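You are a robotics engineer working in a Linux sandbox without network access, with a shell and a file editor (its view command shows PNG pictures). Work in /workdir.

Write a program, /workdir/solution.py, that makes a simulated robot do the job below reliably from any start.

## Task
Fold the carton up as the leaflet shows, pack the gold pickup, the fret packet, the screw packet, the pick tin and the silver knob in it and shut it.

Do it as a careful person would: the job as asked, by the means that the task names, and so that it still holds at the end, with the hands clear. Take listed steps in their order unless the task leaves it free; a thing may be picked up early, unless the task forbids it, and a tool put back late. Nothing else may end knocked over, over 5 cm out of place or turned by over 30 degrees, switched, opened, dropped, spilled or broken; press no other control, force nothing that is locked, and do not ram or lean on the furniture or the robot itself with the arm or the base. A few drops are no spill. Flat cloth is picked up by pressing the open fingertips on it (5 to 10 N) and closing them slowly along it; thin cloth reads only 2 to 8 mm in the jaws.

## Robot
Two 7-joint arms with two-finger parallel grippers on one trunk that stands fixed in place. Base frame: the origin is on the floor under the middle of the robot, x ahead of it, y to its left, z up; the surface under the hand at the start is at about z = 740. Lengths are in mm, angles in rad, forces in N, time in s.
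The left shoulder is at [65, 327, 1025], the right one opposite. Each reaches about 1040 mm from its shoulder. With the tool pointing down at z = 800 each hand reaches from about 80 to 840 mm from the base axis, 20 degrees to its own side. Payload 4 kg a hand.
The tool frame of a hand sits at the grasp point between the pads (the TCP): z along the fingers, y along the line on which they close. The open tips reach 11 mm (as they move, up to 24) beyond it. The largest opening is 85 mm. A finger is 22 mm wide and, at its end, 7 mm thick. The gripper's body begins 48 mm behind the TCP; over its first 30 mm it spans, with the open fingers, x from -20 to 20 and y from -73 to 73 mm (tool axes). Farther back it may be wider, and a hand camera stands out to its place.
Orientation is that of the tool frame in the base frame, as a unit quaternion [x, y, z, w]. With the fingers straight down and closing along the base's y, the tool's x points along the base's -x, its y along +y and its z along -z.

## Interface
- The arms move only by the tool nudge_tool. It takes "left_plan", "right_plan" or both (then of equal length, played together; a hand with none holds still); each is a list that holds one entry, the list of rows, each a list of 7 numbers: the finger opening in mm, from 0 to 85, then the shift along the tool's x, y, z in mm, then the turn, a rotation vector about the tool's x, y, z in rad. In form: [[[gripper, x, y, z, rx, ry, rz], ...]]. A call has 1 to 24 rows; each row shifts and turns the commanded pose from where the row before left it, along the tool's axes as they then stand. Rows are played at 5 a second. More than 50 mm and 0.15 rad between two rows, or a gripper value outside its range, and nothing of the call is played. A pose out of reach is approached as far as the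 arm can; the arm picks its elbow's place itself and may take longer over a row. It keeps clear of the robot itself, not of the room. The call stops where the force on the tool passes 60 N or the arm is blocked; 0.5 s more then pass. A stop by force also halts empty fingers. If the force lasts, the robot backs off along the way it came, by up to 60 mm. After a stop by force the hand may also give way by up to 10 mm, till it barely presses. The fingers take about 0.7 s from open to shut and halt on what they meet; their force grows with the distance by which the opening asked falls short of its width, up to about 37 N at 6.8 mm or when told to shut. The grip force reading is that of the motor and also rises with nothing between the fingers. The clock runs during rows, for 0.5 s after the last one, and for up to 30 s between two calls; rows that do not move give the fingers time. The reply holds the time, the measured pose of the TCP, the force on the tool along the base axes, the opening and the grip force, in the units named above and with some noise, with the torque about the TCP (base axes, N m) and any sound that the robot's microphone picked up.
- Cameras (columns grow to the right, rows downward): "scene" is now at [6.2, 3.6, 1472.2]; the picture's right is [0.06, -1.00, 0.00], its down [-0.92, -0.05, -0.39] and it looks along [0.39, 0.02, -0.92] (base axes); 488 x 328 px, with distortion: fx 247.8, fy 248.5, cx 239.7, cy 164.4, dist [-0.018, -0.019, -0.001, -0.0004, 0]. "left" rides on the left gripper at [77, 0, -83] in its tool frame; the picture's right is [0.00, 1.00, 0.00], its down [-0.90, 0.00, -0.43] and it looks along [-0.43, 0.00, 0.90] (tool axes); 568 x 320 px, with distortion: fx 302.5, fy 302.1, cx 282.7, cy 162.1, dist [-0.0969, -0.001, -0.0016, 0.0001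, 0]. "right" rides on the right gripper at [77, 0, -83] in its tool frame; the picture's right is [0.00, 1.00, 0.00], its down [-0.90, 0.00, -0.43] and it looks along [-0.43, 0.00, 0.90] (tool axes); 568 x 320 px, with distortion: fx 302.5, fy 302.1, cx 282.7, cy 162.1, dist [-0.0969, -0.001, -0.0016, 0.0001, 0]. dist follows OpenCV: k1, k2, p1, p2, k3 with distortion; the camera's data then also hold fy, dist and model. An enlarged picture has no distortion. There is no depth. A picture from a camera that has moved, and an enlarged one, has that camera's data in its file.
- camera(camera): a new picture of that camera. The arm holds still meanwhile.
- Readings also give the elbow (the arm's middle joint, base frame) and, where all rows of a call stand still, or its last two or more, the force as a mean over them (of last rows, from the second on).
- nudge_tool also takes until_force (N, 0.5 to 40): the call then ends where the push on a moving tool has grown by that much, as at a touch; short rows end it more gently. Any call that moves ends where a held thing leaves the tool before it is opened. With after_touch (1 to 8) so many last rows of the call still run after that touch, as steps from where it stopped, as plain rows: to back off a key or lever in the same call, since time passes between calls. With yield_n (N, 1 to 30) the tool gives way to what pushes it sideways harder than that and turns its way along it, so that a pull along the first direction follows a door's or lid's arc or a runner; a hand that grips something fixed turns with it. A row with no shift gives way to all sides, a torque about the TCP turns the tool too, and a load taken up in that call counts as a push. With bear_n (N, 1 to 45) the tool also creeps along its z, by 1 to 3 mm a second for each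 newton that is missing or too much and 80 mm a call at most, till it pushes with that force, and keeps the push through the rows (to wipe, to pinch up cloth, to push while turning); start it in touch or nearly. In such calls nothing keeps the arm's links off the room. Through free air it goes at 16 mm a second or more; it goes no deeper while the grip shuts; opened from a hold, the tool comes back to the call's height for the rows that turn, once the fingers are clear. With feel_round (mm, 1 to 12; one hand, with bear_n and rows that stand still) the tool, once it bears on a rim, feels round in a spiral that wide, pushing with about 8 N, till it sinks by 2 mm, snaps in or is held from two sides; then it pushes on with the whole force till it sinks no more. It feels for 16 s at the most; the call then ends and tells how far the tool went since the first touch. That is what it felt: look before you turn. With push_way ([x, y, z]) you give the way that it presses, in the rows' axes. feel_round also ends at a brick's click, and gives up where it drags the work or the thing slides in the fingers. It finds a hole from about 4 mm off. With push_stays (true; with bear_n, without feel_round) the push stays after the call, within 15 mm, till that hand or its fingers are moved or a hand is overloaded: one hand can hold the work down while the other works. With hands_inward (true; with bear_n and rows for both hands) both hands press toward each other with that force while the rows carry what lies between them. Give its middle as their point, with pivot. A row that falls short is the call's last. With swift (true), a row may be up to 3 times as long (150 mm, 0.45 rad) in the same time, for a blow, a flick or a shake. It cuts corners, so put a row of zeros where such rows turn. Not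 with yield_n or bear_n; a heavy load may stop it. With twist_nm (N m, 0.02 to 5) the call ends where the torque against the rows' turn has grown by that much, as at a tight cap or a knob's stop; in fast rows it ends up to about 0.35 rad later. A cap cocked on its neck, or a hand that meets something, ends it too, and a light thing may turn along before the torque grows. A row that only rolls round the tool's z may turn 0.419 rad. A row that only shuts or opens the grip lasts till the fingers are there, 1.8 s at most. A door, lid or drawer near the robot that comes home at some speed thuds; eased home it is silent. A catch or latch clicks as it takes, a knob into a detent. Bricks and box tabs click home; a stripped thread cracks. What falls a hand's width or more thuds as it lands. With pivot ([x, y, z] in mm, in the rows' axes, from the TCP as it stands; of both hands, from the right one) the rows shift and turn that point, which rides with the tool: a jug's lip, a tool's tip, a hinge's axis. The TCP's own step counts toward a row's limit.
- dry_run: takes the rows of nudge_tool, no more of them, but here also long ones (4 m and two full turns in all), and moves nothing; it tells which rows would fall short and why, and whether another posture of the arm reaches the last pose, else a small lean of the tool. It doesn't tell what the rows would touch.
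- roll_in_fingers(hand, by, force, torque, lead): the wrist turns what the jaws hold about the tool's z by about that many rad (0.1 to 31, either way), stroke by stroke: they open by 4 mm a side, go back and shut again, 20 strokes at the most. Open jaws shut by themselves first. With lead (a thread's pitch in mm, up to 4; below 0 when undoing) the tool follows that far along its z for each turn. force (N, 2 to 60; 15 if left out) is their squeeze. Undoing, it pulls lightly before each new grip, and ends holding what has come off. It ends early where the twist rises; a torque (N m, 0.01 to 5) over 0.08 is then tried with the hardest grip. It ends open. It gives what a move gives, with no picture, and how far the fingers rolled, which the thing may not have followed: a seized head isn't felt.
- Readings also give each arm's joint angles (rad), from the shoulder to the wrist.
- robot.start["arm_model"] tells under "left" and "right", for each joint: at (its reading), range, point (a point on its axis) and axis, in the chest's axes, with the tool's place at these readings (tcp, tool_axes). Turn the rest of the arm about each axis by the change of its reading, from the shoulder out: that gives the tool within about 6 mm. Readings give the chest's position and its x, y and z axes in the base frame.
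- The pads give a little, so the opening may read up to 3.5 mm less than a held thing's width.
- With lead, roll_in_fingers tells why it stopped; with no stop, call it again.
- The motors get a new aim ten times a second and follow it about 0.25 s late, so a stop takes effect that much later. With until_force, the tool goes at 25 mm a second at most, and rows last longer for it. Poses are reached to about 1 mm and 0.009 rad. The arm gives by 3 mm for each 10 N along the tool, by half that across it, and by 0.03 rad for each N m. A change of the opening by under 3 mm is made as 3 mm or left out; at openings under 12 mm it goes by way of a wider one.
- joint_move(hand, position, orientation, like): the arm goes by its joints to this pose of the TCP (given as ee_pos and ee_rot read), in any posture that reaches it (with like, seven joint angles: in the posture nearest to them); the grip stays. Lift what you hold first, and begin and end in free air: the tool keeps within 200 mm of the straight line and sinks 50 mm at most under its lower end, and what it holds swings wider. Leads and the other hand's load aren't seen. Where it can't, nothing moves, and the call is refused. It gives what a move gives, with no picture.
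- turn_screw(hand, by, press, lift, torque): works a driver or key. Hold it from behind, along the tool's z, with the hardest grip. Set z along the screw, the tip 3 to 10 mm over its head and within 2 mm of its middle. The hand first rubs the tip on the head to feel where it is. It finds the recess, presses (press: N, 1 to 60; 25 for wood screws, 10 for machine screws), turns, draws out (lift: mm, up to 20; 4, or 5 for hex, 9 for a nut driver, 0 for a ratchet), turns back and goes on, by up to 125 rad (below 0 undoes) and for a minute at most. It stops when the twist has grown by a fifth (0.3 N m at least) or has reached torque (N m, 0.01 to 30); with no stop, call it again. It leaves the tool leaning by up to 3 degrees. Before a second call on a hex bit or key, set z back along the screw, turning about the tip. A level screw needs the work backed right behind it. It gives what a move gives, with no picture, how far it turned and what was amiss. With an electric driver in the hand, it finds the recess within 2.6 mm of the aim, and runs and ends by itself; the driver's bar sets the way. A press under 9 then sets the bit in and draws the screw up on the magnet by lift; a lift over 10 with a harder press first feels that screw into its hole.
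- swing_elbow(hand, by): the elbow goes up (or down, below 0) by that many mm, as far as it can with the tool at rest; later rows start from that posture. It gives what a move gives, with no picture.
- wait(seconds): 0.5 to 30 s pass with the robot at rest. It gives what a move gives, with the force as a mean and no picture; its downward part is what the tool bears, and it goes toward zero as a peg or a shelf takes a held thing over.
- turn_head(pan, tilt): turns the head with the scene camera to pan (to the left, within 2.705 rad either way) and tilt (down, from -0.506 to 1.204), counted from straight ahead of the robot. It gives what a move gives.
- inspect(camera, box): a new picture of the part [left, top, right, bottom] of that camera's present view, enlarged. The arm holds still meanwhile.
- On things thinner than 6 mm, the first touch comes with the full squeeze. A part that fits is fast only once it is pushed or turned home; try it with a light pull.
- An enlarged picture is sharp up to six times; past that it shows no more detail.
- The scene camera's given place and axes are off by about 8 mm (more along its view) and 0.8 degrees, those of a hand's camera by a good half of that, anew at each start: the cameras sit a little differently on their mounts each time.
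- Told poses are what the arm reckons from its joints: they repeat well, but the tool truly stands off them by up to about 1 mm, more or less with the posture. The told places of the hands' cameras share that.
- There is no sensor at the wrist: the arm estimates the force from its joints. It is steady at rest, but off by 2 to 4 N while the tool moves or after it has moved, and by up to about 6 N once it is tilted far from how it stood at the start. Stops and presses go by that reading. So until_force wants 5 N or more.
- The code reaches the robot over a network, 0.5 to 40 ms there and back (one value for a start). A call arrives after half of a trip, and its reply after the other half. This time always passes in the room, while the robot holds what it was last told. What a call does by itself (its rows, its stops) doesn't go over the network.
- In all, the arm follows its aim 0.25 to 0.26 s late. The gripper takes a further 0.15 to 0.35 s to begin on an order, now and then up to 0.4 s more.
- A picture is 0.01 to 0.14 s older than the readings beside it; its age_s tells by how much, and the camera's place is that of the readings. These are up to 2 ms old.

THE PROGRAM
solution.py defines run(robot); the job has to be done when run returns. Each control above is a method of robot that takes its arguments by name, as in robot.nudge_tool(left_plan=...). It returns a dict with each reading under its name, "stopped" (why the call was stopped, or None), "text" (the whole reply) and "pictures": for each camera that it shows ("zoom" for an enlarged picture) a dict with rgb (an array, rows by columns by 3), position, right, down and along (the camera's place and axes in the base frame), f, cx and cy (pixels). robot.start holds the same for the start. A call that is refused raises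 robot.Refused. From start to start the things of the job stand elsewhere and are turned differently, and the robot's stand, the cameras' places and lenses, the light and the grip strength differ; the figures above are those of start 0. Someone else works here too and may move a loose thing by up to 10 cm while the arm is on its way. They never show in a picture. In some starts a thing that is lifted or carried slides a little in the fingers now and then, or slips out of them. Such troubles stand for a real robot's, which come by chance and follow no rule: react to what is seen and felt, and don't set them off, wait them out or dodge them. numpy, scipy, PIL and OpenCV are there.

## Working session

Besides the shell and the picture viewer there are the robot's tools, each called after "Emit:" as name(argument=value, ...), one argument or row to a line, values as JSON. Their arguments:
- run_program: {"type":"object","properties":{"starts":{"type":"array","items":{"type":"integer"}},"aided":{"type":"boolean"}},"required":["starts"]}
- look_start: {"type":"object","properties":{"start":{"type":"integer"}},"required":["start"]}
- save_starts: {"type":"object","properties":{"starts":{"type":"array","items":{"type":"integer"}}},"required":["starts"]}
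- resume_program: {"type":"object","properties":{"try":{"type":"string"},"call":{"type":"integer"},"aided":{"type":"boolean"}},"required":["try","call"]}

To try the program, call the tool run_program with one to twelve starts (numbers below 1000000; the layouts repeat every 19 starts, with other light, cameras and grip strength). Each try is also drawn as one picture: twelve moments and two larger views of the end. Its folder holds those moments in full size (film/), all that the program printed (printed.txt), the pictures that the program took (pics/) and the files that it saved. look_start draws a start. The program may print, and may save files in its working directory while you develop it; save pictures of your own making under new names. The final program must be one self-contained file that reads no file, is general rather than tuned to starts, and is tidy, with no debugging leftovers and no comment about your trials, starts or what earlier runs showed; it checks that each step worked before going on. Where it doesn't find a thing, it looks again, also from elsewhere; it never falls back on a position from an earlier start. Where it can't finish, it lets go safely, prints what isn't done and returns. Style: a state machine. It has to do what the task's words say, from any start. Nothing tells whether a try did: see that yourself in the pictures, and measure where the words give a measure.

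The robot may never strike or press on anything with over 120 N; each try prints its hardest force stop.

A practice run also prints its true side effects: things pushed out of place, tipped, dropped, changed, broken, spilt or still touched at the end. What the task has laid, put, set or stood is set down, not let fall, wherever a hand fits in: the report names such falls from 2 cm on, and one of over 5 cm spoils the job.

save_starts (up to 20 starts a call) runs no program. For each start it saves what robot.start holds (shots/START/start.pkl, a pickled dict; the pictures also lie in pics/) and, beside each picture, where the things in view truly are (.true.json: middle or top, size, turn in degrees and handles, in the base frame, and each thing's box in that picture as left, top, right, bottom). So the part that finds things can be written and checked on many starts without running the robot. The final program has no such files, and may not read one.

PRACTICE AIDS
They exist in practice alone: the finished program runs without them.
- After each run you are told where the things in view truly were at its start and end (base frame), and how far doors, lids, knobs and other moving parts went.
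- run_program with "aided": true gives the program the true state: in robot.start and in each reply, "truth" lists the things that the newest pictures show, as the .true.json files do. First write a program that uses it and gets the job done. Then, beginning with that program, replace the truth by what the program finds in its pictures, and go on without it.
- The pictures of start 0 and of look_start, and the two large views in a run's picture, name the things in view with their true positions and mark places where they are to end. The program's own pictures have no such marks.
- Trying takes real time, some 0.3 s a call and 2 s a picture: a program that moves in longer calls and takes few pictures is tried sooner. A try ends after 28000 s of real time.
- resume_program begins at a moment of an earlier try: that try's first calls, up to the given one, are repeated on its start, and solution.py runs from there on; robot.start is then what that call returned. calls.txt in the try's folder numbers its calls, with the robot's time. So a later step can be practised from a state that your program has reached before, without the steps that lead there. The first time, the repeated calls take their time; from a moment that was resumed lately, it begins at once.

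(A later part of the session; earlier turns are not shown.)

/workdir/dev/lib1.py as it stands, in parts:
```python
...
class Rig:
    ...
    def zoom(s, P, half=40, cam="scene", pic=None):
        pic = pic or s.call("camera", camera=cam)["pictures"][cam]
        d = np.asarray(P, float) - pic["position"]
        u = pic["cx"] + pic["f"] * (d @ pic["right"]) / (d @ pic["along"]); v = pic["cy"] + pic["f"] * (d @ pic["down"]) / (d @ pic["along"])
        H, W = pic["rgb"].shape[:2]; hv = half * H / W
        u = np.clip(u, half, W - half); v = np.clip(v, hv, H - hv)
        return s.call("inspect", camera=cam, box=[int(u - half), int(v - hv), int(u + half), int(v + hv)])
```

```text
truly, at the start (base frame, mm): carton middle [407.0, 251.0, 741.0], turned -86.0 degrees; gold pickup middle [527.0, -124.0, 751.0], turned -33.0 degrees; carton inside top [408.0, 251.0, 743.0], turned -86.0 degrees; fret packet middle [459.0, -231.0, 749.0], turned 167.0 degrees; screw packet middle [351.0, -191.0, 750.0], turned -15.0 degrees; pick tin middle [420.0, 7.0, 748.0], turned 171.0 degrees; silver knob middle [455.0, -115.0, 750.0], turned 79.0 degrees; carton lid middle [587.0, 263.0, 741.0], turned to -0.0 degrees (shut 90.0, open 0.0); carton back wall middle [499.0, 257.0, 741.0], turned to -0.0 degrees (shut 90.0, open 0.0); carton lid flap middle [669.0, 269.0, 741.0], turned to 0.0 degrees (shut 90.0, open 0.0); carton left lid wing middle [581.0, 378.0, 741.0], turned to 0.0 degrees (shut 90.0, open 0.0); carton right lid wing middle [597.0, 149.0, 741.0], turned to 0.0 degrees (shut 90.0, open 0.0); carton left back ear middle [490.0, 382.0, 741.0], turned to 0.0 degrees (shut 90.0, open 0.0); carton right back ear middle [507.0, 132.0, 741.0], turned to 0.0 degrees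 (shut 90.0, open 0.0); carton left side middle [398.0, 375.0, 741.0], turned to 0.0 degrees (shut 90.0, open 0.0); carton right side middle [415.0, 126.0, 741.0], turned to 0.0 degrees (shut 90.0, open 0.0)
truly, at the end (base frame, mm): carton middle [405.0, 171.0, 741.0], turned -89.0 degrees; carton inside top [406.0, 171.0, 743.0], turned -89.0 degrees; carton left lid wing middle [406.0, 267.0, 771.0], turned to 95.3 degrees (shut 90.0, open 0.0); carton left side middle [402.0, 273.0, 765.0], turned to 89.7 degrees (shut 90.0, open 0.0); carton right lid wing middle [411.0, 76.0, 771.0], turned to 95.0 degrees (shut 90.0, open 0.0); carton right side middle [407.0, 69.0, 765.0], turned to 89.1 degrees (shut 90.0, open 0.0); carton left back ear middle [467.0, 248.0, 765.0], turned to 93.1 degrees (shut 90.0, open 0.0); carton right front ear middle [340.0, 97.0, 765.0], turned to 89.6 degrees (shut 90.0, open 0.0); carton right back ear middle [471.0, 97.0, 765.0], turned to 92.8 degrees (shut 90.0, open 0.0); carton lid middle [411.0, 171.0, 788.0], turned to 92.3 degrees (shut 90.0, open 0.0); carton wall top middle [339.0, 170.0, 789.0], turned to 87.8 degrees (shut 90.0, open 0.0); carton lid flap middle [347.0, 170.0, 769.0], turned to 87.4 degrees (shut 90.0, open 0.0); carton back wall middle [475.0, 173.0, 765.0], turned to 87.7 degrees (shut 90.0, open 0.0); carton inner wall middle [342.0, 170.0, 766.0], turned to 91.4 degrees (shut 90.0, open 0.0); carton front wall middle [335.0, 170.0, 765.0], turned to 89.4 degrees (shut 90.0, open 0.0); amber volume knob middle [420.0, -375.0, 748.0], turned -90.0 degrees
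truly, parts that move: carton lid turns from 90 (shut) to 0 (open) degrees: -0 at the start, -3.9 to 92.3 on the way, 92.3 at the end; carton back wall turns from 90 (shut) to 0 (open) degrees: -0 at the start, -0.1 to 90.7 on the way, 87.7 at the end; carton lid flap turns from 90 (shut) to 0 (open) degrees: 0 at the start, 0 to 107.1 on the way, 87.4 at the end; carton left lid wing turns from 90 (shut) to 0 (open) degrees: 0 at the start, 0 to 160.8 on the way, 95.3 at the end; carton right lid wing turns from 90 (shut) to 0 (open) degrees: 0 at the start, 0 to 158.8 on the way, 95 at the end; carton left back ear turns from 90 (shut) to 0 (open) degrees: 0 at the start, -27.4 to 162.2 on the way, 93.1 at the end; carton right back ear turns from 90 (shut) to 0 (open) degrees: 0 at the start, -25.7 to 163.3 on the way, 92.8 at the end; carton left side turns from 90 (shut) to 0 (open) degrees: 0 at the start, 0 to 145.9 on the way, 89.7 at the end
pack: stopped in row 3 (right hand): the held thing left the tool

start 311: the program ran to its end; ended at 801 s after 346 calls; force stops 0; side effects: none; picture: runs/086_start311/film.png
truly, at the start (base frame, mm): carton middle [605.0, 229.0, 741.0], turned -116.0 degrees; gold pickup middle [486.0, -229.0, 751.0], turned 145.0 degrees; carton inside top [606.0, 228.0, 743.0], turned -116.0 degrees; fret packet middle [393.0, -34.0, 749.0], turned -16.0 degrees; screw packet middle [605.0, -134.0, 750.0], turned 88.0 degrees; pick tin middle [500.0, -79.0, 748.0], turned -174.0 degrees; silver knob middle [678.0, -174.0, 750.0], turned 10.0 degrees; carton right front ear middle [465.0, 158.0, 741.0], turned to -0.0 degrees (shut 90.0, open 0.0); carton front wall middle [521.0, 269.0, 741.0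], turned to -0.0 degrees (shut 90.0, open 0.0); carton wall top middle [497.0, 281.0, 741.0], turned to -0.0 degrees (shut 90.0, open 0.0); carton inner wall middle [474.0, 293.0, 741.0], turned to 0.0 degrees (shut 90.0, open 0.0); carton right side middle [550.0, 116.0, 741.0], turned to 0.0 degrees (shut 90.0, open 0.0); carton right back ear middle [633.0, 76.0, 741.0], turned to 0.0 degrees (shut 90.0, open 0.0); carton back wall middle [688.0, 188.0, 741.0], turned to -0.0 degrees (shut 90.0, open 0.0); carton left front ear middle [574.0, 383.0, 741.0], turned to -0.0 degrees (shut 90.0, open 0.0); carton left side middle [660.0, 341.0, 741.0], turned to 0.0 degrees (shut 90.0, open 0.0)
truly, at the end (base frame, mm): carton middle [398.0, 181.0, 741.0], turned -90.0 degrees; carton inside top [399.0, 181.0, 743.0], turned -90.0 degrees; fret packet middle [408.0, 184.0, 752.0], turned 0.0 degrees; screw packet middle [373.0, 125.0, 753.0], turned -180.0 degrees; pick tin middle [425.0, 125.0, 751.0], turned -159.0 degrees; silver knob middle [364.0, 231.0, 753.0], turned 55.0 degrees; carton left lid wing middle [401.0, 275.0, 772.0], turned to 98.3 degrees (shut 90.0, open 0.0); carton left side middle [398.0, 283.0, 765.0], turned to 89.0 degrees (shut 90.0, open 0.0); carton right lid wing middle [401.0, 86.0, 772.0], turned to 96.1 degrees (shut 90.0, open 0.0); carton right side middle [398.0, 79.0, 765.0], turned to 89.0 degrees (shut 90.0, open 0.0); carton left back ear middle [462.0, 256.0, 765.0], turned to 92.3 degrees (shut 90.0, open 0.0); carton left front ear middle [332.0, 254.0, 766.0], turned to 89.6 degrees (shut 90.0, open 0.0); carton right back ear middle [462.0, 105.0, 765.0], turned to 93.1 degrees (shut 90.0, open 0.0); carton right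 front ear middle [332.0, 108.0, 766.0], turned to 89.6 degrees (shut 90.0, open 0.0); carton lid middle [404.0, 181.0, 789.0], turned to 91.6 degrees (shut 90.0, open 0.0); carton wall top middle [331.0, 181.0, 789.0], turned to 85.6 degrees (shut 90.0, open 0.0)
truly, parts that move: carton right front ear turns from 90 (shut) to 0 (open) degrees: -0 at the start, -21.7 to 152.2 on the way, 89.6 at the end; carton front wall turns from 90 (shut) to 0 (open) degrees: -0 at the start, -0.1 to 94.8 on the way, 89.4 at the end; carton wall top turns from 90 (shut) to 0 (open) degrees: -0 at the start, -0 to 88.1 on the way, 85.6 at the end; carton inner wall turns from 90 (shut) to 0 (open) degrees: 0 at the start, 0 to 121.4 on the way, 93.5 at the end; carton right side turns from 90 (shut) to 0 (open) degrees: 0 at the start, 0 to 143.8 on the way, 89 at the end; carton right back ear turns from 90 (shut) to 0 (open) degrees: 0 at the start, -21.7 to 162.6 on the way, 93.1 at the end; carton back wall turns from 90 (shut) to 0 (open) degrees: -0 at the start, -0.1 to 90.7 on the way, 88.9 at the end; carton left front ear turns from 90 (shut) to 0 (open) degrees: -0 at the start, -25.7 to 142.6 on the way, 89.6 at the end
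pack: stopped in row 12 (right hand): the held thing left the tool

start 312: the program ran to its end; ended at 747 s after 325 calls; force stops 0; side effects: none; picture: runs/086_start312/film.png
truly, at the start (base frame, mm): carton middle [388.0, 161.0, 741.0], turned -72.0 degrees; gold pickup middle [560.0, -15.0, 751.0], turned 111.0 degrees; carton inside top [389.0, 162.0, 743.0], turned -72.0 degrees; fret packet middle [417.0, -107.0, 749.0], turned -110.0 degrees; screw packet middle [324.0, -188.0, 750.0], turned -170.0 degrees; pick tin middle [382.0, -21.0, 748.0], turned 178.0 degrees; silver knob middle [588.0, -81.0, 750.0], turned 151.0 degrees; thumbwheel post middle [440.0, -344.0, 760.0], turned -90.0 degrees; thumbwheel post middle [440.0, -388.0, 760.0], turned -90.0 degrees; amber volume knob middle [370.0, -325.0, 748.0], turned -90.0 degrees; saddle bridge middle [510.0, -410.0, 746.0], turned 0.0 degrees; knurled gold stud middle [440.0, -432.0, 756.0], turned -90.0 degrees; black tone knob middle [370.0, -381.0, 748.0], turned -90.0 degrees; gold tailpiece middle [562.0, -410.0, 747.0], turned 0.0 degrees; knurled gold stud middle [440.0, -476.0, 756.0], turned -90.0 degrees; carton back wall middle [476.0, 190.0, 741.0], turned to -0.0 degrees (shut 90.0, open 0.0)
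truly, at the end (base frame, mm): carton middle [405.0, 193.0, 741.0], turned -89.0 degrees; gold pickup middle [421.0, 251.0, 754.0], turned -89.0 degrees; carton inside top [407.0, 193.0, 743.0], turned -89.0 degrees; fret packet middle [417.0, 196.0, 752.0], turned 0.0 degrees; pick tin middle [434.0, 137.0, 751.0], turned -167.0 degrees; silver knob middle [370.0, 245.0, 753.0], turned 166.0 degrees; carton left lid wing middle [408.0, 288.0, 771.0], turned to 97.8 degrees (shut 90.0, open 0.0); carton left side middle [404.0, 295.0, 765.0], turned to 89.6 degrees (shut 90.0, open 0.0); carton right side middle [406.0, 91.0, 765.0], turned to 89.1 degrees (shut 90.0, open 0.0); carton right lid wing middle [410.0, 98.0, 771.0], turned to 95.5 degrees (shut 90.0, open 0.0); carton left back ear middle [468.0, 269.0, 765.0], turned to 93.9 degrees (shut 90.0, open 0.0); carton right back ear middle [470.0, 118.0, 765.0], turned to 93.6 degrees (shut 90.0, open 0.0); carton right front ear middle [340.0, 120.0, 765.0], turned to 89.6 degrees (shut 90.0, open 0.0); carton lid middle [412.0, 193.0, 788.0], turned to 92.2 degrees (shut 90.0, open 0.0); carton wall top middle [339.0, 192.0, 789.0], turned to 87.5 degrees (shut 90.0, open 0.0); carton lid flap middle [347.0, 192.0, 769.0], turned to 87.5 degrees (shut 90.0, open 0.0)
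truly, parts that move: carton back wall turns from 90 (shut) to 0 (open) degrees: -0 at the start, -0.1 to 90.7 on the way, 87.9 at the end; carton left side turns from 90 (shut) to 0 (open) degrees: 0 at the start, 0 to 145.2 on the way, 89.6 at the end; carton front wall turns from 90 (shut) to 0 (open) degrees: -0 at the start, -0.1 to 95.4 on the way, 89.4 at the end; carton wall top turns from 90 (shut) to 0 (open) degrees: -0 at the start, -0 to 92.5 on the way, 87.5 at the end; carton right side turns from 90 (shut) to 0 (open) degrees: 0 at the start, 0 to 144.2 on the way, 89.1 at the end; carton inner wall turns from 90 (shut) to 0 (open) degrees: -0 at the start, -0 to 109.3 on the way, 91.6 at the end; carton right front ear turns from 90 (shut) to 0 (open) degrees: -0 at the start, -22.8 to 152 on the way, 89.6 at the end; carton right back ear turns from 90 (shut) to 0 (open) degrees: 0 at the start, -22.8 to 163 on the way, 93.6 at the end

start 313: the program ran to its end; ended at 692 s after 311 calls; force stops 0; side effects: none; picture: runs/086_start313/film.png
truly, at the start (base frame, mm): carton middle [400.0, 131.0, 741.0], turned -69.0 degrees; gold pickup middle [499.0, -292.0, 751.0], turned 4.0 degrees; carton inside top [402.0, 132.0, 743.0], turned -69.0 degrees; fret packet middle [347.0, -146.0, 749.0], turned -157.0 degrees; screw packet middle [484.0, -117.0, 750.0], turned -26.0 degrees; pick tin middle [348.0, -243.0, 748.0], turned 36.0 degrees; silver knob middle [512.0, -184.0, 750.0], turned -5.0 degrees; thumbwheel post middle [440.0, -394.0, 760.0], turned -90.0 degrees; thumbwheel post middle [440.0, -438.0, 760.0], turned -90.0 degrees; gold tailpiece middle [562.0, -460.0, 747.0], turned 0.0 degrees; saddle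 bridge middle [510.0, -460.0, 746.0], turned 0.0 degrees; carton right back ear middle [531.0, 48.0, 741.0], turned to 0.0 degrees (shut 90.0, open 0.0); knurled gold stud middle [440.0, -482.0, 756.0], turned -90.0 degrees; carton right lid wing middle [612.0, 90.0, 741.0], turned to 0.0 degrees (shut 90.0, open 0.0); amber volume knob middle [370.0, -375.0, 748.0], turned -90.0 degrees; carton back wall middle [487.0, 165.0, 741.0], turned to -0.0 degrees (shut 90.0, open 0.0)
truly, at the end (base frame, mm): carton middle [400.0, 171.0, 741.0], turned -89.0 degrees; gold pickup middle [416.0, 230.0, 754.0], turned 90.0 degrees; carton inside top [402.0, 171.0, 743.0], turned -89.0 degrees; screw packet middle [376.0, 115.0, 753.0], turned 1.0 degrees; silver knob middle [365.0, 223.0, 753.0], turned 12.0 degrees; carton left lid wing middle [403.0, 266.0, 771.0], turned to 97.5 degrees (shut 90.0, open 0.0); carton left side middle [398.0, 273.0, 765.0], turned to 89.7 degrees (shut 90.0, open 0.0); carton right side middle [401.0, 70.0, 765.0], turned to 89.2 degrees (shut 90.0, open 0.0); carton right lid wing middle [405.0, 76.0, 771.0], turned to 96.1 degrees (shut 90.0, open 0.0); carton left back ear middle [463.0, 247.0, 765.0], turned to 93.1 degrees (shut 90.0, open 0.0); carton right back ear middle [465.0, 97.0, 765.0], turned to 92.7 degrees (shut 90.0, open 0.0); carton right front ear middle [335.0, 98.0, 765.0], turned to 89.6 degrees (shut 90.0, open 0.0); carton lid middle [407.0, 171.0, 788.0], turned to 92.6 degrees (shut 90.0, open 0.0); carton wall top middle [334.0, 170.0, 789.0], turned to 87.7 degrees (shut 90.0, open 0.0); carton lid flap middle [342.0, 171.0, 769.0], turned to 87.1 degrees (shut 90.0, open 0.0); carton inner wall middle [338.0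, 171.0, 766.0], turned to 91.4 degrees (shut 90.0, open 0.0)
truly, parts that move: carton right back ear turns from 90 (shut) to 0 (open) degrees: 0 at the start, -24.2 to 162.7 on the way, 92.7 at the end; carton right lid wing turns from 90 (shut) to 0 (open) degrees: 0 at the start, 0 to 160.6 on the way, 96.1 at the end; carton back wall turns from 90 (shut) to 0 (open) degrees: -0 at the start, -0.1 to 90.7 on the way, 88.1 at the end; carton front wall turns from 90 (shut) to 0 (open) degrees: -0 at the start, -0.1 to 94.5 on the way, 89.4 at the end; carton wall top turns from 90 (shut) to 0 (open) degrees: -0 at the start, -0 to 96.7 on the way, 87.7 at the end; carton right side turns from 90 (shut) to 0 (open) degrees: 0 at the start, 0 to 144.8 on the way, 89.2 at the end; carton inner wall turns from 90 (shut) to 0 (open) degrees: -0 at the start, -0 to 109 on the way, 91.4 at the end; carton right front ear turns from 90 (shut) to 0 (open) degrees: -0 at the start, -24.2 to 150.9 on the way, 89.6 at the end

start 315: the program ran to its end; ended at 705 s after 310 calls; force stops 0; side effects: none; picture: runs/086_start315/film.png
truly, at the start (base frame, mm): carton middle [431.0, 157.0, 741.0], turned -57.0 degrees; gold pickup middle [485.0, -199.0, 751.0], turned 147.0 degrees; carton inside top [433.0, 158.0, 743.0], turned -57.0 degrees; fret packet middle [347.0, -183.0, 749.0], turned -162.0 degrees; screw packet middle [368.0, -115.0, 750.0], turned -85.0 degrees; pick tin middle [469.0, -96.0, 748.0], turned 103.0 degrees; silver knob middle [494.0, -30.0, 750.0], turned -160.0 degrees; carton back wall middle [509.0, 208.0, 741.0], turned to -0.0 degrees (shut 90.0, open 0.0); carton right back ear middle [576.0, 102.0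, 741.0], turned to 0.0 degrees (shut 90.0, open 0.0); carton lid middle [583.0, 255.0, 741.0], turned to -0.0 degrees (shut 90.0, open 0.0); carton right side middle [499.0, 52.0, 741.0], turned to 0.0 degrees (shut 90.0, open 0.0); carton right lid wing middle [647.0, 160.0, 741.0], turned to 0.0 degrees (shut 90.0, open 0.0); carton left back ear middle [441.0, 312.0, 741.0], turned to 0.0 degrees (shut 90.0, open 0.0); carton left side middle [364.0, 263.0, 741.0], turned to 0.0 degrees (shut 90.0, open 0.0); carton left lid wing middle [523.0, 353.0, 741.0], turned to 0.0 degrees (shut 90.0, open 0.0); carton front wall middle [353.0, 107.0, 741.0], turned to -0.0 degrees (shut 90.0, open 0.0)
truly, at the end (base frame, mm): carton middle [385.0, 220.0, 741.0], turned -92.0 degrees; gold pickup middle [406.0, 277.0, 754.0], turned -92.0 degrees; carton inside top [387.0, 220.0, 743.0], turned -92.0 degrees; pick tin middle [410.0, 163.0, 751.0], turned 119.0 degrees; silver knob middle [354.0, 273.0, 753.0], turned -146.0 degrees; carton left lid wing middle [392.0, 315.0, 771.0], turned to 98.1 degrees (shut 90.0, open 0.0); carton left side middle [388.0, 322.0, 765.0], turned to 89.1 degrees (shut 90.0, open 0.0); carton left back ear middle [452.0, 294.0, 765.0], turned to 93.0 degrees (shut 90.0, open 0.0); carton right side middle [381.0, 119.0, 765.0], turned to 89.1 degrees (shut 90.0, open 0.0); carton right lid wing middle [385.0, 125.0, 771.0], turned to 94.7 degrees (shut 90.0, open 0.0); carton lid middle [392.0, 220.0, 789.0], turned to 91.9 degrees (shut 90.0, open 0.0); carton wall top middle [319.0, 223.0, 789.0], turned to 85.1 degrees (shut 90.0, open 0.0); carton right back ear middle [446.0, 143.0, 765.0], turned to 93.0 degrees (shut 90.0,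 open 0.0); carton lid flap middle [327.0, 222.0, 770.0], turned to 87.8 degrees (shut 90.0, open 0.0); carton right front ear middle [316.0, 150.0, 765.0], turned to 89.6 degrees (shut 90.0, open 0.0); carton inner wall middle [323.0, 223.0, 766.0], turned to 94.0 degrees (shut 90.0, open 0.0)
truly, parts that move: carton back wall turns from 90 (shut) to 0 (open) degrees: -0 at the start, -0.1 to 90.7 on the way, 87.9 at the end; carton right back ear turns from 90 (shut) to 0 (open) degrees: 0 at the start, -17 to 162.3 on the way, 93 at the end; carton lid turns from 90 (shut) to 0 (open) degrees: -0 at the start, -1.6 to 91.9 on the way, 91.9 at the end; carton right side turns from 90 (shut) to 0 (open) degrees: 0 at the start, 0 to 142.1 on the way, 89.1 at the end; carton right lid wing turns from 90 (shut) to 0 (open) degrees: 0 at the start, 0 to 158.3 on the way, 94.7 at the end; carton left back ear turns from 90 (shut) to 0 (open) degrees: 0 at the start, -28.4 to 162.2 on the way, 93 at the end; carton left side turns from 90 (shut) to 0 (open) degrees: 0 at the start, 0 to 146.8 on the way, 89.1 at the end; carton left lid wing turns from 90 (shut) to 0 (open) degrees: 0 at the start, 0 to 164.4 on the way, 98.1 at the end

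start 319: the program ran to its end; ended at 707 s after 306 calls; force stops 0; side effects: none; picture: runs/086_start319/film.png
truly, at the start (base frame, mm): carton middle [513.0, 245.0, 742.0], turned -61.0 degrees; gold pickup middle [465.0, -81.0, 751.0], turned 35.0 degrees; carton inside top [514.0, 246.0, 743.0], turned -61.0 degrees; fret packet middle [347.0, -82.0, 749.0], turned -91.0 degrees; screw packet middle [339.0, 6.0, 750.0], turned -176.0 degrees; pick tin middle [406.0, -3.0, 748.0], turned 93.0 degrees; silver knob middle [459.0, -200.0, 750.0], turned -52.0 degrees; carton front wall middle [432.0, 200.0, 742.0], turned to -0.0 degrees (shut 90.0, open 0.0); carton wall top middle [408.0, 187.0, 742.0], turned to 0.0 degrees (shut 90.0, open 0.0); carton right side middle [574.0, 136.0, 742.0], turned to 0.0 degrees (shut 90.0, open 0.0); carton inner wall middle [385.0, 174.0, 741.0], turned to 0.0 degrees (shut 90.0, open 0.0); carton back wall middle [593.0, 291.0, 741.0], turned to 0.0 degrees (shut 90.0, open 0.0); carton right front ear middle [491.0, 90.0, 742.0], turned to -0.0 degrees (shut 90.0, open 0.0); carton left side middle [451.0, 354.0, 742.0], turned to -0.0 degrees (shut 90.0, open 0.0); carton right back ear middle [654.0, 182.0, 741.0], turned to 0.0 degrees (shut 90.0, open 0.0); carton left front ear middle [369.0, 308.0, 742.0], turned to -0.0 degrees (shut 90.0, open 0.0)
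truly, at the end (base frame, mm): carton middle [397.0, 186.0, 741.0], turned -92.0 degrees; gold pickup middle [413.0, 243.0, 754.0], turned 88.0 degrees; carton inside top [398.0, 186.0, 743.0], turned -92.0 degrees; pick tin middle [421.0, 129.0, 751.0], turned 105.0 degrees; carton left lid wing middle [404.0, 281.0, 771.0], turned to 95.8 degrees (shut 90.0, open 0.0); carton left side middle [400.0, 287.0, 765.0], turned to 89.9 degrees (shut 90.0, open 0.0); carton right lid wing middle [397.0, 91.0, 771.0], turned to 97.0 degrees (shut 90.0, open 0.0); carton right side middle [393.0, 84.0, 765.0], turned to 89.1 degrees (shut 90.0, open 0.0); carton left front ear middle [333.0, 260.0, 765.0], turned to 89.6 degrees (shut 90.0, open 0.0); carton left back ear middle [464.0, 259.0, 765.0], turned to 92.1 degrees (shut 90.0, open 0.0); carton right back ear middle [459.0, 108.0, 765.0], turned to 91.9 degrees (shut 90.0, open 0.0); carton right front ear middle [328.0, 115.0, 765.0], turned to 89.6 degrees (shut 90.0, open 0.0); carton lid middle [404.0, 185.0, 789.0], turned to 92.0 degrees (shut 90.0, open 0.0); carton wall top middle [331.0, 188.0, 789.0], turned to 87.6 degrees (shut 90.0, open 0.0); carton lid flap middle [339.0, 188.0, 770.0], turned to 87.5 degrees (shut 90.0, open 0.0); carton inner wall middle [335.0, 188.0, 766.0], turned to 91.5 degrees (shut 90.0, open 0.0)
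truly, parts that move: carton front wall turns from 90 (shut) to 0 (open) degrees: -0 at the start, -0.1 to 96.2 on the way, 89.4 at the end; carton wall top turns from 90 (shut) to 0 (open) degrees: 0 at the start, 0 to 97.4 on the way, 87.6 at the end; carton right side turns from 90 (shut) to 0 (open) degrees: 0 at the start, 0 to 144.4 on the way, 89.1 at the end; carton inner wall turns from 90 (shut) to 0 (open) degrees: 0 at the start, 0 to 109.4 on the way, 91.5 at the end; carton back wall turns from 90 (shut) to 0 (open) degrees: 0 at the start, -0.1 to 90.7 on the way, 87.6 at the end; carton right front ear turns from 90 (shut) to 0 (open) degrees: -0 at the start, -23.1 to 151.5 on the way, 89.6 at the end; carton left side turns from 90 (shut) to 0 (open) degrees: -0 at the start, -0 to 144.8 on the way, 89.9 at the end; carton right back ear turns from 90 (shut) to 0 (open) degrees: 0 at the start, -23.1 to 161.6 on the way, 91.9 at the end
```

```bash
cd /workdir; ls runs | grep '^086'; cmp solution.py bak/sol086.py && echo same; cat dev/mont.py; ls runs/086_start304 runs/086_start304/pics | tail -40
```

```text
086_start304
086_start305
086_start306
086_start307
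086_start308
086_start309
086_start310
086_start311
086_start312
086_start313
086_start315
086_start319
same
import sys,glob
from PIL import Image, ImageDraw
def mont(fs,out,cols=3,scale=1.0):
    ims=[Image.open(f).convert('RGB') for f in fs]
    ims=[i.resize((int(i.width*scale),int(i.height*scale)),Image.LANCZOS) if scale!=1 else i for i in ims]
    w=max(i.width for i in ims); h=max(i.height for i in ims)
    W=Image.new('RGB',(w*min(cols,len(ims)),h*((len(ims)+cols-1)//cols)))
    for k,(im,f) in enumerate(zip(ims,fs)):
        ImageDraw.Draw(im).text((3,3),f.split('/')[-1][:-4],fill=(255,255,0))
        W.paste(im,(k%cols*w,k//cols*h))
    W.save(out)
if __name__=='__main__':
    run=sys.argv[1]
    d=sorted(glob.glob('/workdir/runs/*'))[-1] if run=='last' else sorted(glob.glob(f'/workdir/runs/{run}*'))[-1]
    pats=sys.argv[2].split(',')
    fs=sorted(set(f for p in pats for f in glob.glob(f'{d}/pics/{p}.png')))
    cols=int(sys.argv[3]) if len(sys.argv)>3 else 3
    sc=float(sys.argv[4]) if len(sys.argv)>4 else 1
    if len(sys.argv)>5:
        a,b=sys.argv[5].split(':'); fs=fs[int(a) if a else None:int(b) if b else None]
    mont(fs,'/workdir/tmp/m.png',cols,sc); print(d,len(fs))
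357_zoom.json
357_zoom.png
358_zoom.json
358_zoom.png
359_zoom.json
359_zoom.png
361_right.json
361_right.png
370_right.json
370_right.png
372_zoom.json
372_zoom.png
373_zoom.json
373_zoom.png
374_zoom.json
374_zoom.png
375_zoom.json
375_zoom.png
376_zoom.json
376_zoom.png
379_right.json
379_right.png
388_right.json
388_right.png
390_zoom.json
390_zoom.png
391_zoom.json
391_zoom.png
392_zoom.json
392_zoom.png
393_zoom.json
393_zoom.png
394_zoom.json
394_zoom.png
397_right.json
397_right.png
399_zoom.json
399_zoom.png
417_zoom.json
417_zoom.png
```

```bash
cd /workdir; ls runs/086_start304 runs/086_start304/film; cat > tmp/fin.py <<'E'
import glob,sys
from PIL import Image, ImageDraw
def mont(fs,labs,out,cols,w,h):
    W=Image.new('RGB',(w*cols,h*((len(fs)+cols-1)//cols)))
    for k,(f,l) in enumerate(zip(fs,labs)):
        im=Image.open(f).convert('RGB'); im.thumbnail((w,h),Image.LANCZOS)
        ImageDraw.Draw(im).text((3,3),l,fill=(255,255,0))
        W.paste(im,(k%cols*w,k//cols*h))
    W.save(out)
ds=sorted(glob.glob('runs/086_start*'))
for name,pat in (('r','*right.png'),('z','*zoom.png')):
    fs=[sorted(glob.glob(d+'/pics/'+pat))[-1] for d in ds]
    mont(fs,[f.split('/')[1][4:]+' '+f.split('/')[-1] for f in fs],f'tmp/fin_{name}.png',3,568,330)
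E
python3 tmp/fin.py; for d in runs/086_start*; do echo "== $d"; tail -4 $d/printed.txt; done
```

```text
runs/086_start304:
calls.txt
film
film.png
pics
printed.txt
solution.py

runs/086_start304/film:
00_0s.png
01_20s.png
02_62s.png
03_87s.png
04_128s.png
05_171s.png
06_248s.png
07_314s.png
08_455s.png
09_566s.png
10_742s.png
11_816s.png
== runs/086_start304
place_blank: the pick tin isn't in the jaws
== runs/086_start305
== runs/086_start306
== runs/086_start307
pack: the pick tin isn't in the jaws
== runs/086_start308
pack: stopped in row 3 (right hand): the held thing left the tool
pack: stopped in row 3 (right hand): the held thing left the tool
== runs/086_start309
place_blank: the gold pickup isn't in the jaws
pack: stopped in row 3 (right hand): the held thing left the tool
== runs/086_start310
pack: stopped in row 3 (right hand): the held thing left the tool
== runs/086_start311
pack: stopped in row 12 (right hand): the held thing left the tool
== runs/086_start312
== runs/086_start313
== runs/086_start315
== runs/086_start319
```

View /workdir/tmp/fin_r.png

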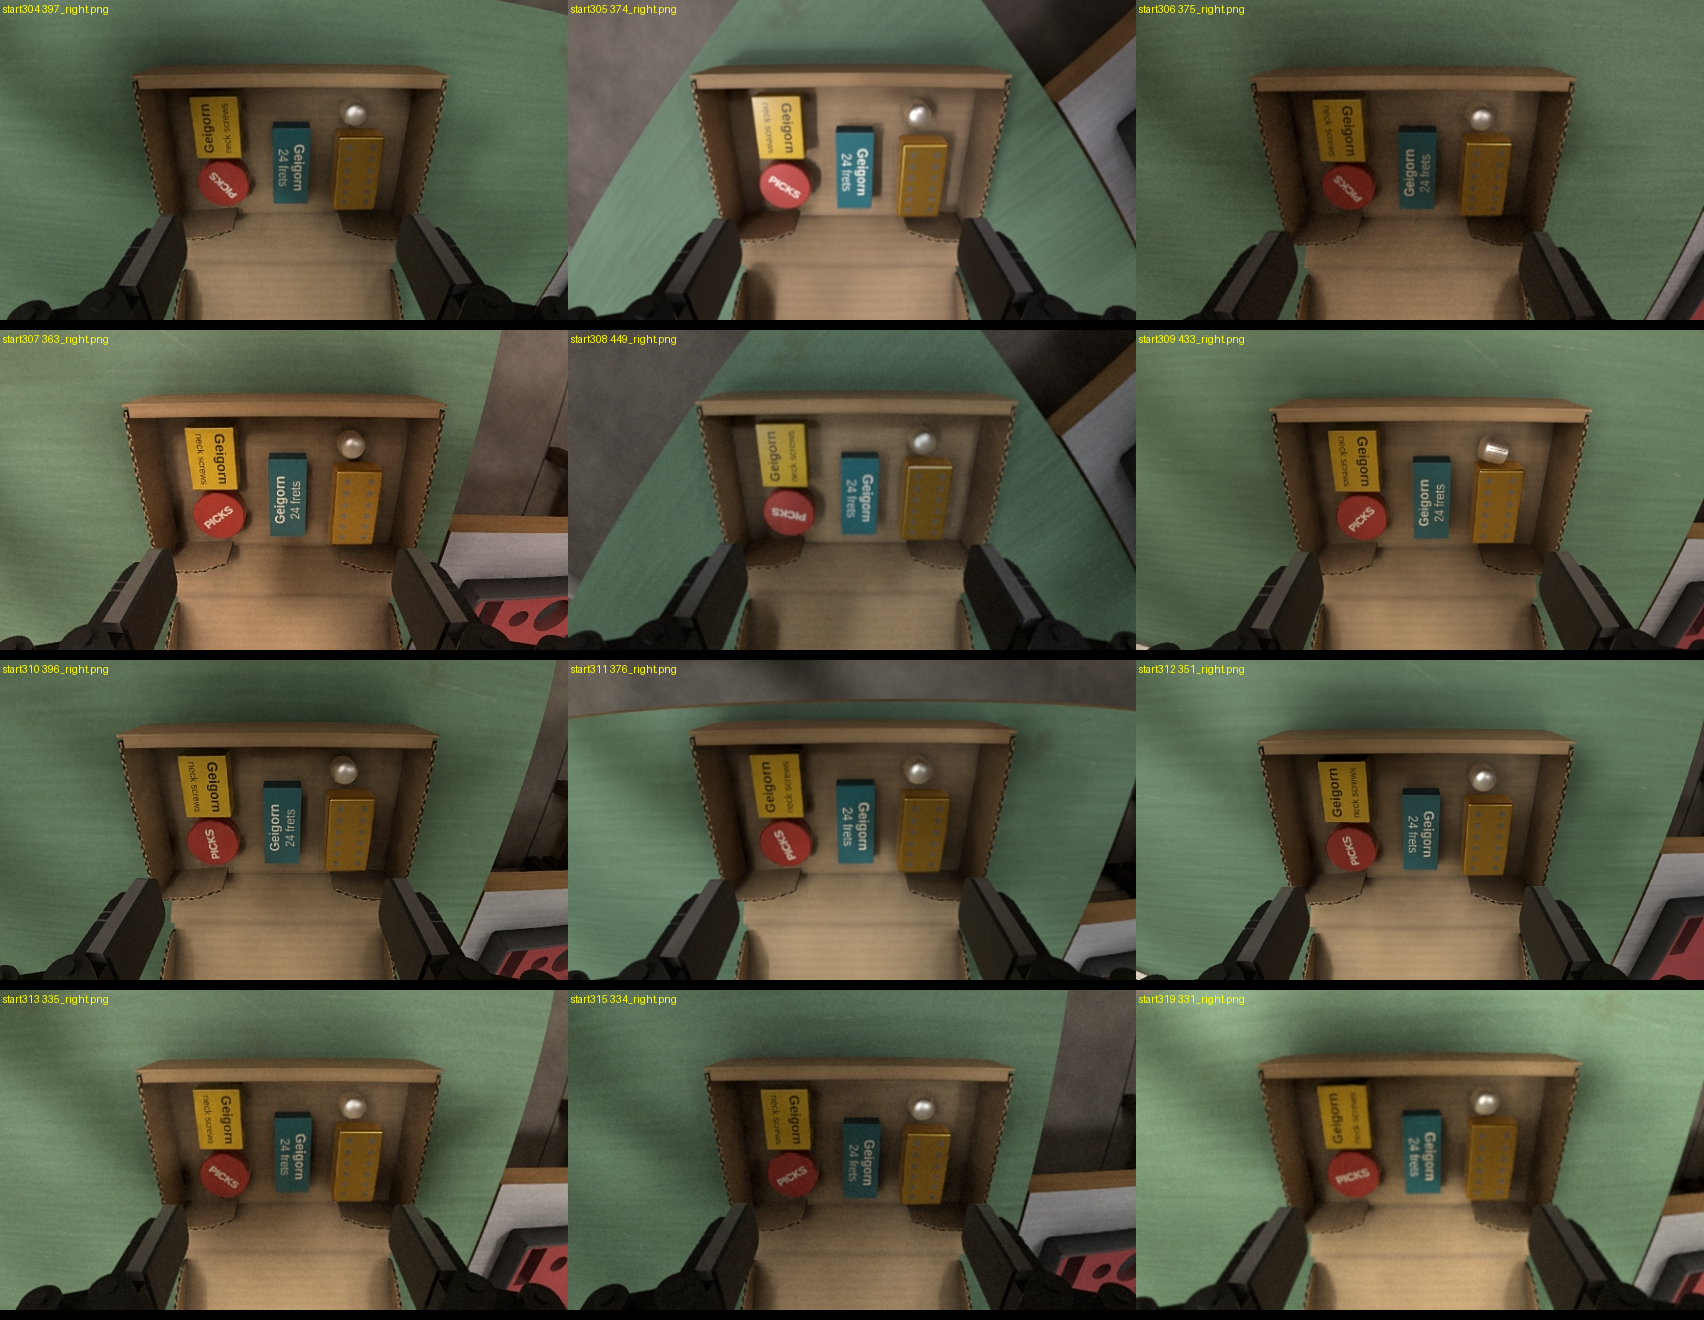

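View /workdir/tmp/fin_z.png

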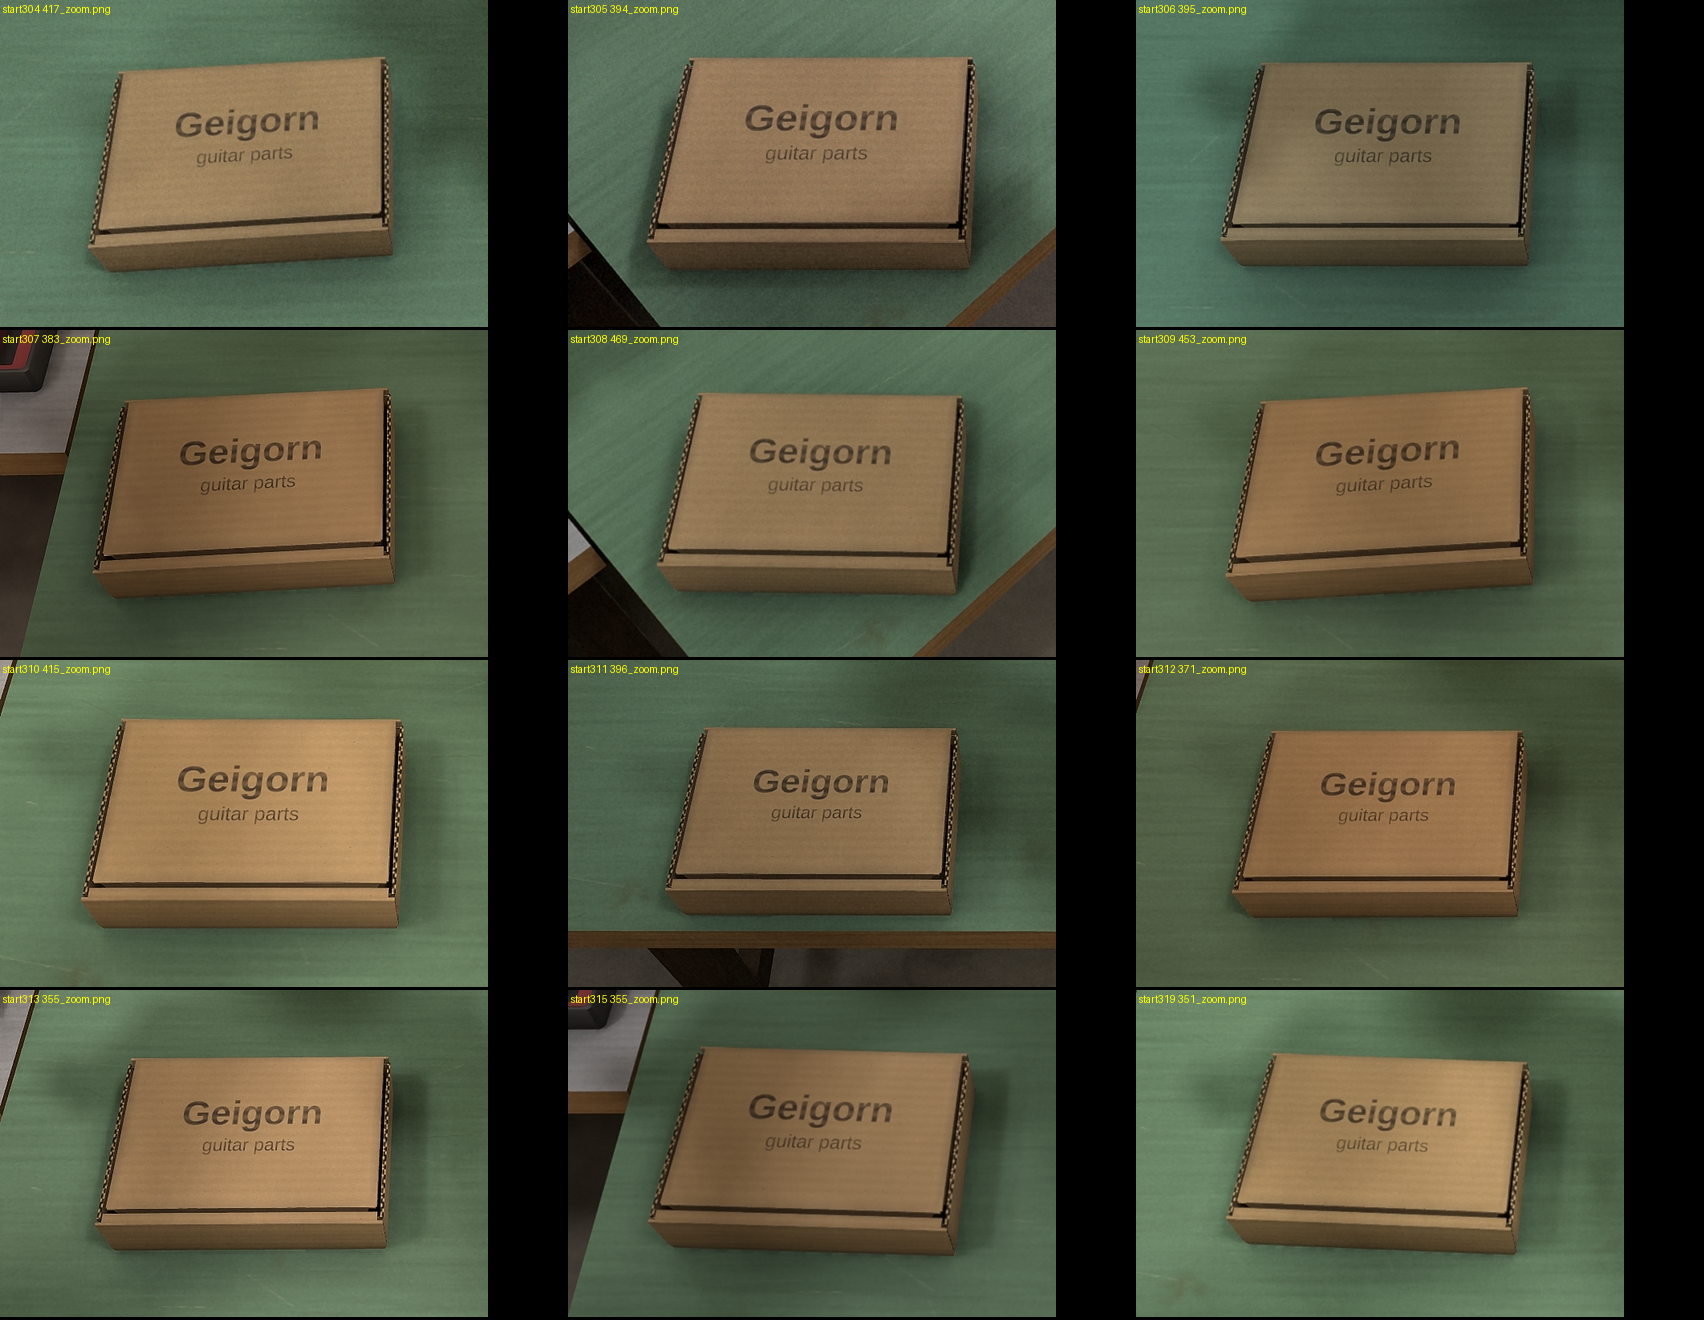

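```bash
cd /workdir; for d in runs/086_start*; do cmp -s solution.py $d/solution.py || echo "differs $d"; done; python3 -m py_compile solution.py && echo compiles; grep -nE '^\s*(import|from) ' solution.py; echo ---; grep -niE 'truth|open\(|pickle|imwrite|imread|\.save|debug|TODO|trial|start [0-9]|earlier run|practice' solution.py; echo ---; grep -n 'print(' solution.py; sed -n 1,25p solution.py; tail -60 solution.py
```

```text
compiles
6:import re
7:from typing import NamedTuple
9:import cv2
10:import numpy as np
11:from scipy import ndimage, optimize, sparse, spatial
12:from scipy.spatial.transform import Rotation
---
643:        trials = [best + s * move for move in np.diag(steps) if move.any() for s in (1, -1)]
644:        values = [score(trial) for trial in trials]
646:            best, value = trials[np.argmax(values)], max(values)
---
899:def footprint(solids):
928:        self.to_item = {name: distance_to(footprint([item.solid()])) for name, item in items.items()}
997:        shape = footprint(table.solids)
1057:        return footprint([*placed(self.way, self.border), placed(self.goal, last)])
1062:        inside = footprint([self.table.frame.point(prism(self.border, 0))])
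1212:                    print(f"{state.__name__}: {hitch}")
1217:            print(f"Gave up: {reason}. Not done: {', '.join(names[names.index(state.__name__):])}.")
1774:            self.set_aside(grasp, cv2.dilate(footprint(self.table.solids), np.ones((21, 21), np.uint8)))
"""Folds a mailer carton, packs five guitar parts in it and shuts it.

Lengths are in mm and angles in degrees. The carton's frame has its origin in the middle of the
base, X to the right and Y toward the lid. A crease angle is 0 where the card lies flat.
"""
import re
from typing import NamedTuple

import cv2
import numpy as np
from scipy import ndimage, optimize, sparse, spatial
from scipy.spatial.transform import Rotation

TABLE = 740.0
HANDS = ("left", "right")
OTHER = {"left": "right", "right": "left"}
SIGN = {"left": -1, "right": 1}
SHOULDER = {"left": np.array([65.0, 327.0, 1025.0]), "right": np.array([65.0, -327.0, 1025.0])}
WRIST, LEAST_STRETCH, MOST_STRETCH = 309.0, 265.0, 715.0
TRUNK, UPPER_ARM = 210.0, 190.0  # how far a wrist keeps from the robot's axis and from the other shoulder
POSTURE = [-0.3, 0.5, -0.8, 1.5, 0.35, 1.3, 2.55]
DOWN = np.array([[0.0, -1, 0], [-1, 0, 0], [0, 0, -1]])
TIP_HALF_WIDTH, TIP_THICKNESS = 11.0, 5.3


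        return self.shut

    def shut(self):
        self.look("lid")
        back, lid = self.angles["back wall"], self.angles["lid"]
        if back > 84 and back + lid > 176:
            return None
        self.attempt("shutting the lid", 6)
        if lid > 66:
            press = [on_lid(self.frame, -20, 90, a, 0, 90) for a in (50, lid - 10, lid, 88, 93, 93, 50)]
            self.arms.move("left", press, step=15)
        else:
            self.tuck_lid()
        self.arms.wait(8)
        return self.shut

    def tuck_lid(self):
        frame, arms = self.frame, self.arms

        def stop(y, z):
            return frame.poke(np.array([0, y, z]), [0, -1, 0], (12, -12))

        def push(*stations):
            return [on_lid(frame, -20, back, lid, lean, 90) for back, lid, lean in stations]

        # The right finger keeps the box from sliding while the left one brings the lid over.
        sweep = behind_lid(frame, -20, np.linspace(np.clip(self.angles["back wall"] - 8, 20, 38), 62, 5), 24, 90)
        _, y, z = frame.local(sweep[0].drawn(-tip_reach(0)).p) + [0, 35, 0]
        arms.fly({"left": [frame.pose([-190, y, 110], (0, 8), 90), frame.pose([-20, y, z], (0, 15), 90)],
                  "right": [stop(-80, 120), stop(-78, 20)]})
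        arms.go({"left": sweep[:1], "right": [stop(-BASE_Y - MID, 15)]})
        over = push((62, 12, 25), (75, 16, 25), (88, 22, 28), (90, 33, 30), (90, 43, 30))
        arms.move("left", sweep[1:] + over, step=25)
        arms.move("right", [stop(-85, 20), stop(-105, 150)])
        arms.move("left", push((90, 52, 32), (90, 60, 35)), step=20)

        # The right finger takes the lid over by its flap, so that the left hand can go astride the hinge.
        arms.move("right", [on_flap(frame, 60, 45, 20), on_flap(frame, 60, 50), on_flap(frame, 60, 62)], step=20)
        arms.move("left", [arms.aim["left"].drawn(30)] + [astride_lid(frame, 60, 10).drawn(30)] * 3
                  + [astride_lid(frame, 60, back) for back in (8, 4, 0)])

        # The flap is bent in behind the front wall and the lid is lowered onto it.
        bends = list(zip((70, 80, 90, 98, 106), (0.9, 1.7, 2.6, 3.3, 4.0)))
        arms.go({"right": [on_flap(frame, 60, flap, shift=d) for flap, d in bends],
                 "left": [astride_lid(frame, 60, -0.7 * d) for _, d in bends]})
        arms.go({"right": [on_flap(frame, lid, 106, shift=4) for lid in (64, 68, 71, 74)],
                 "left": [astride_lid(frame, lid, -3) for lid in (64, 68, 71, 74)]})
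        arms.go({"right": [rear_edge(frame, y, z) for y, z in ((-51, 55), (-53, 54), (-53, 54))],
                 "left": [astride_lid(frame, lid, -3) for lid in (78, 82, 82)]})
        arms.go({"right": [rear_edge(frame, -62, 57), rear_edge(frame, -80, 60), rear_edge(frame, -85, 115)],
                 "left": [astride_lid(frame, 82)]})
        arms.move("left", [astride_lid(frame, lid) for lid in (85, 88, 90, 91, 91)])
        off = astride_lid(frame, 86, 6)
        arms.move("left", [off, off.drawn(60), frame.pose([-200, 90, 200], roll=90)])
        self.angles.update({"back wall": 89, "lid": 91, "flap": 88, **dict.fromkeys(WINGS + BACK_EARS, 94)})


def run(robot):
    job = Job(robot)
    job.run(job.survey)
```

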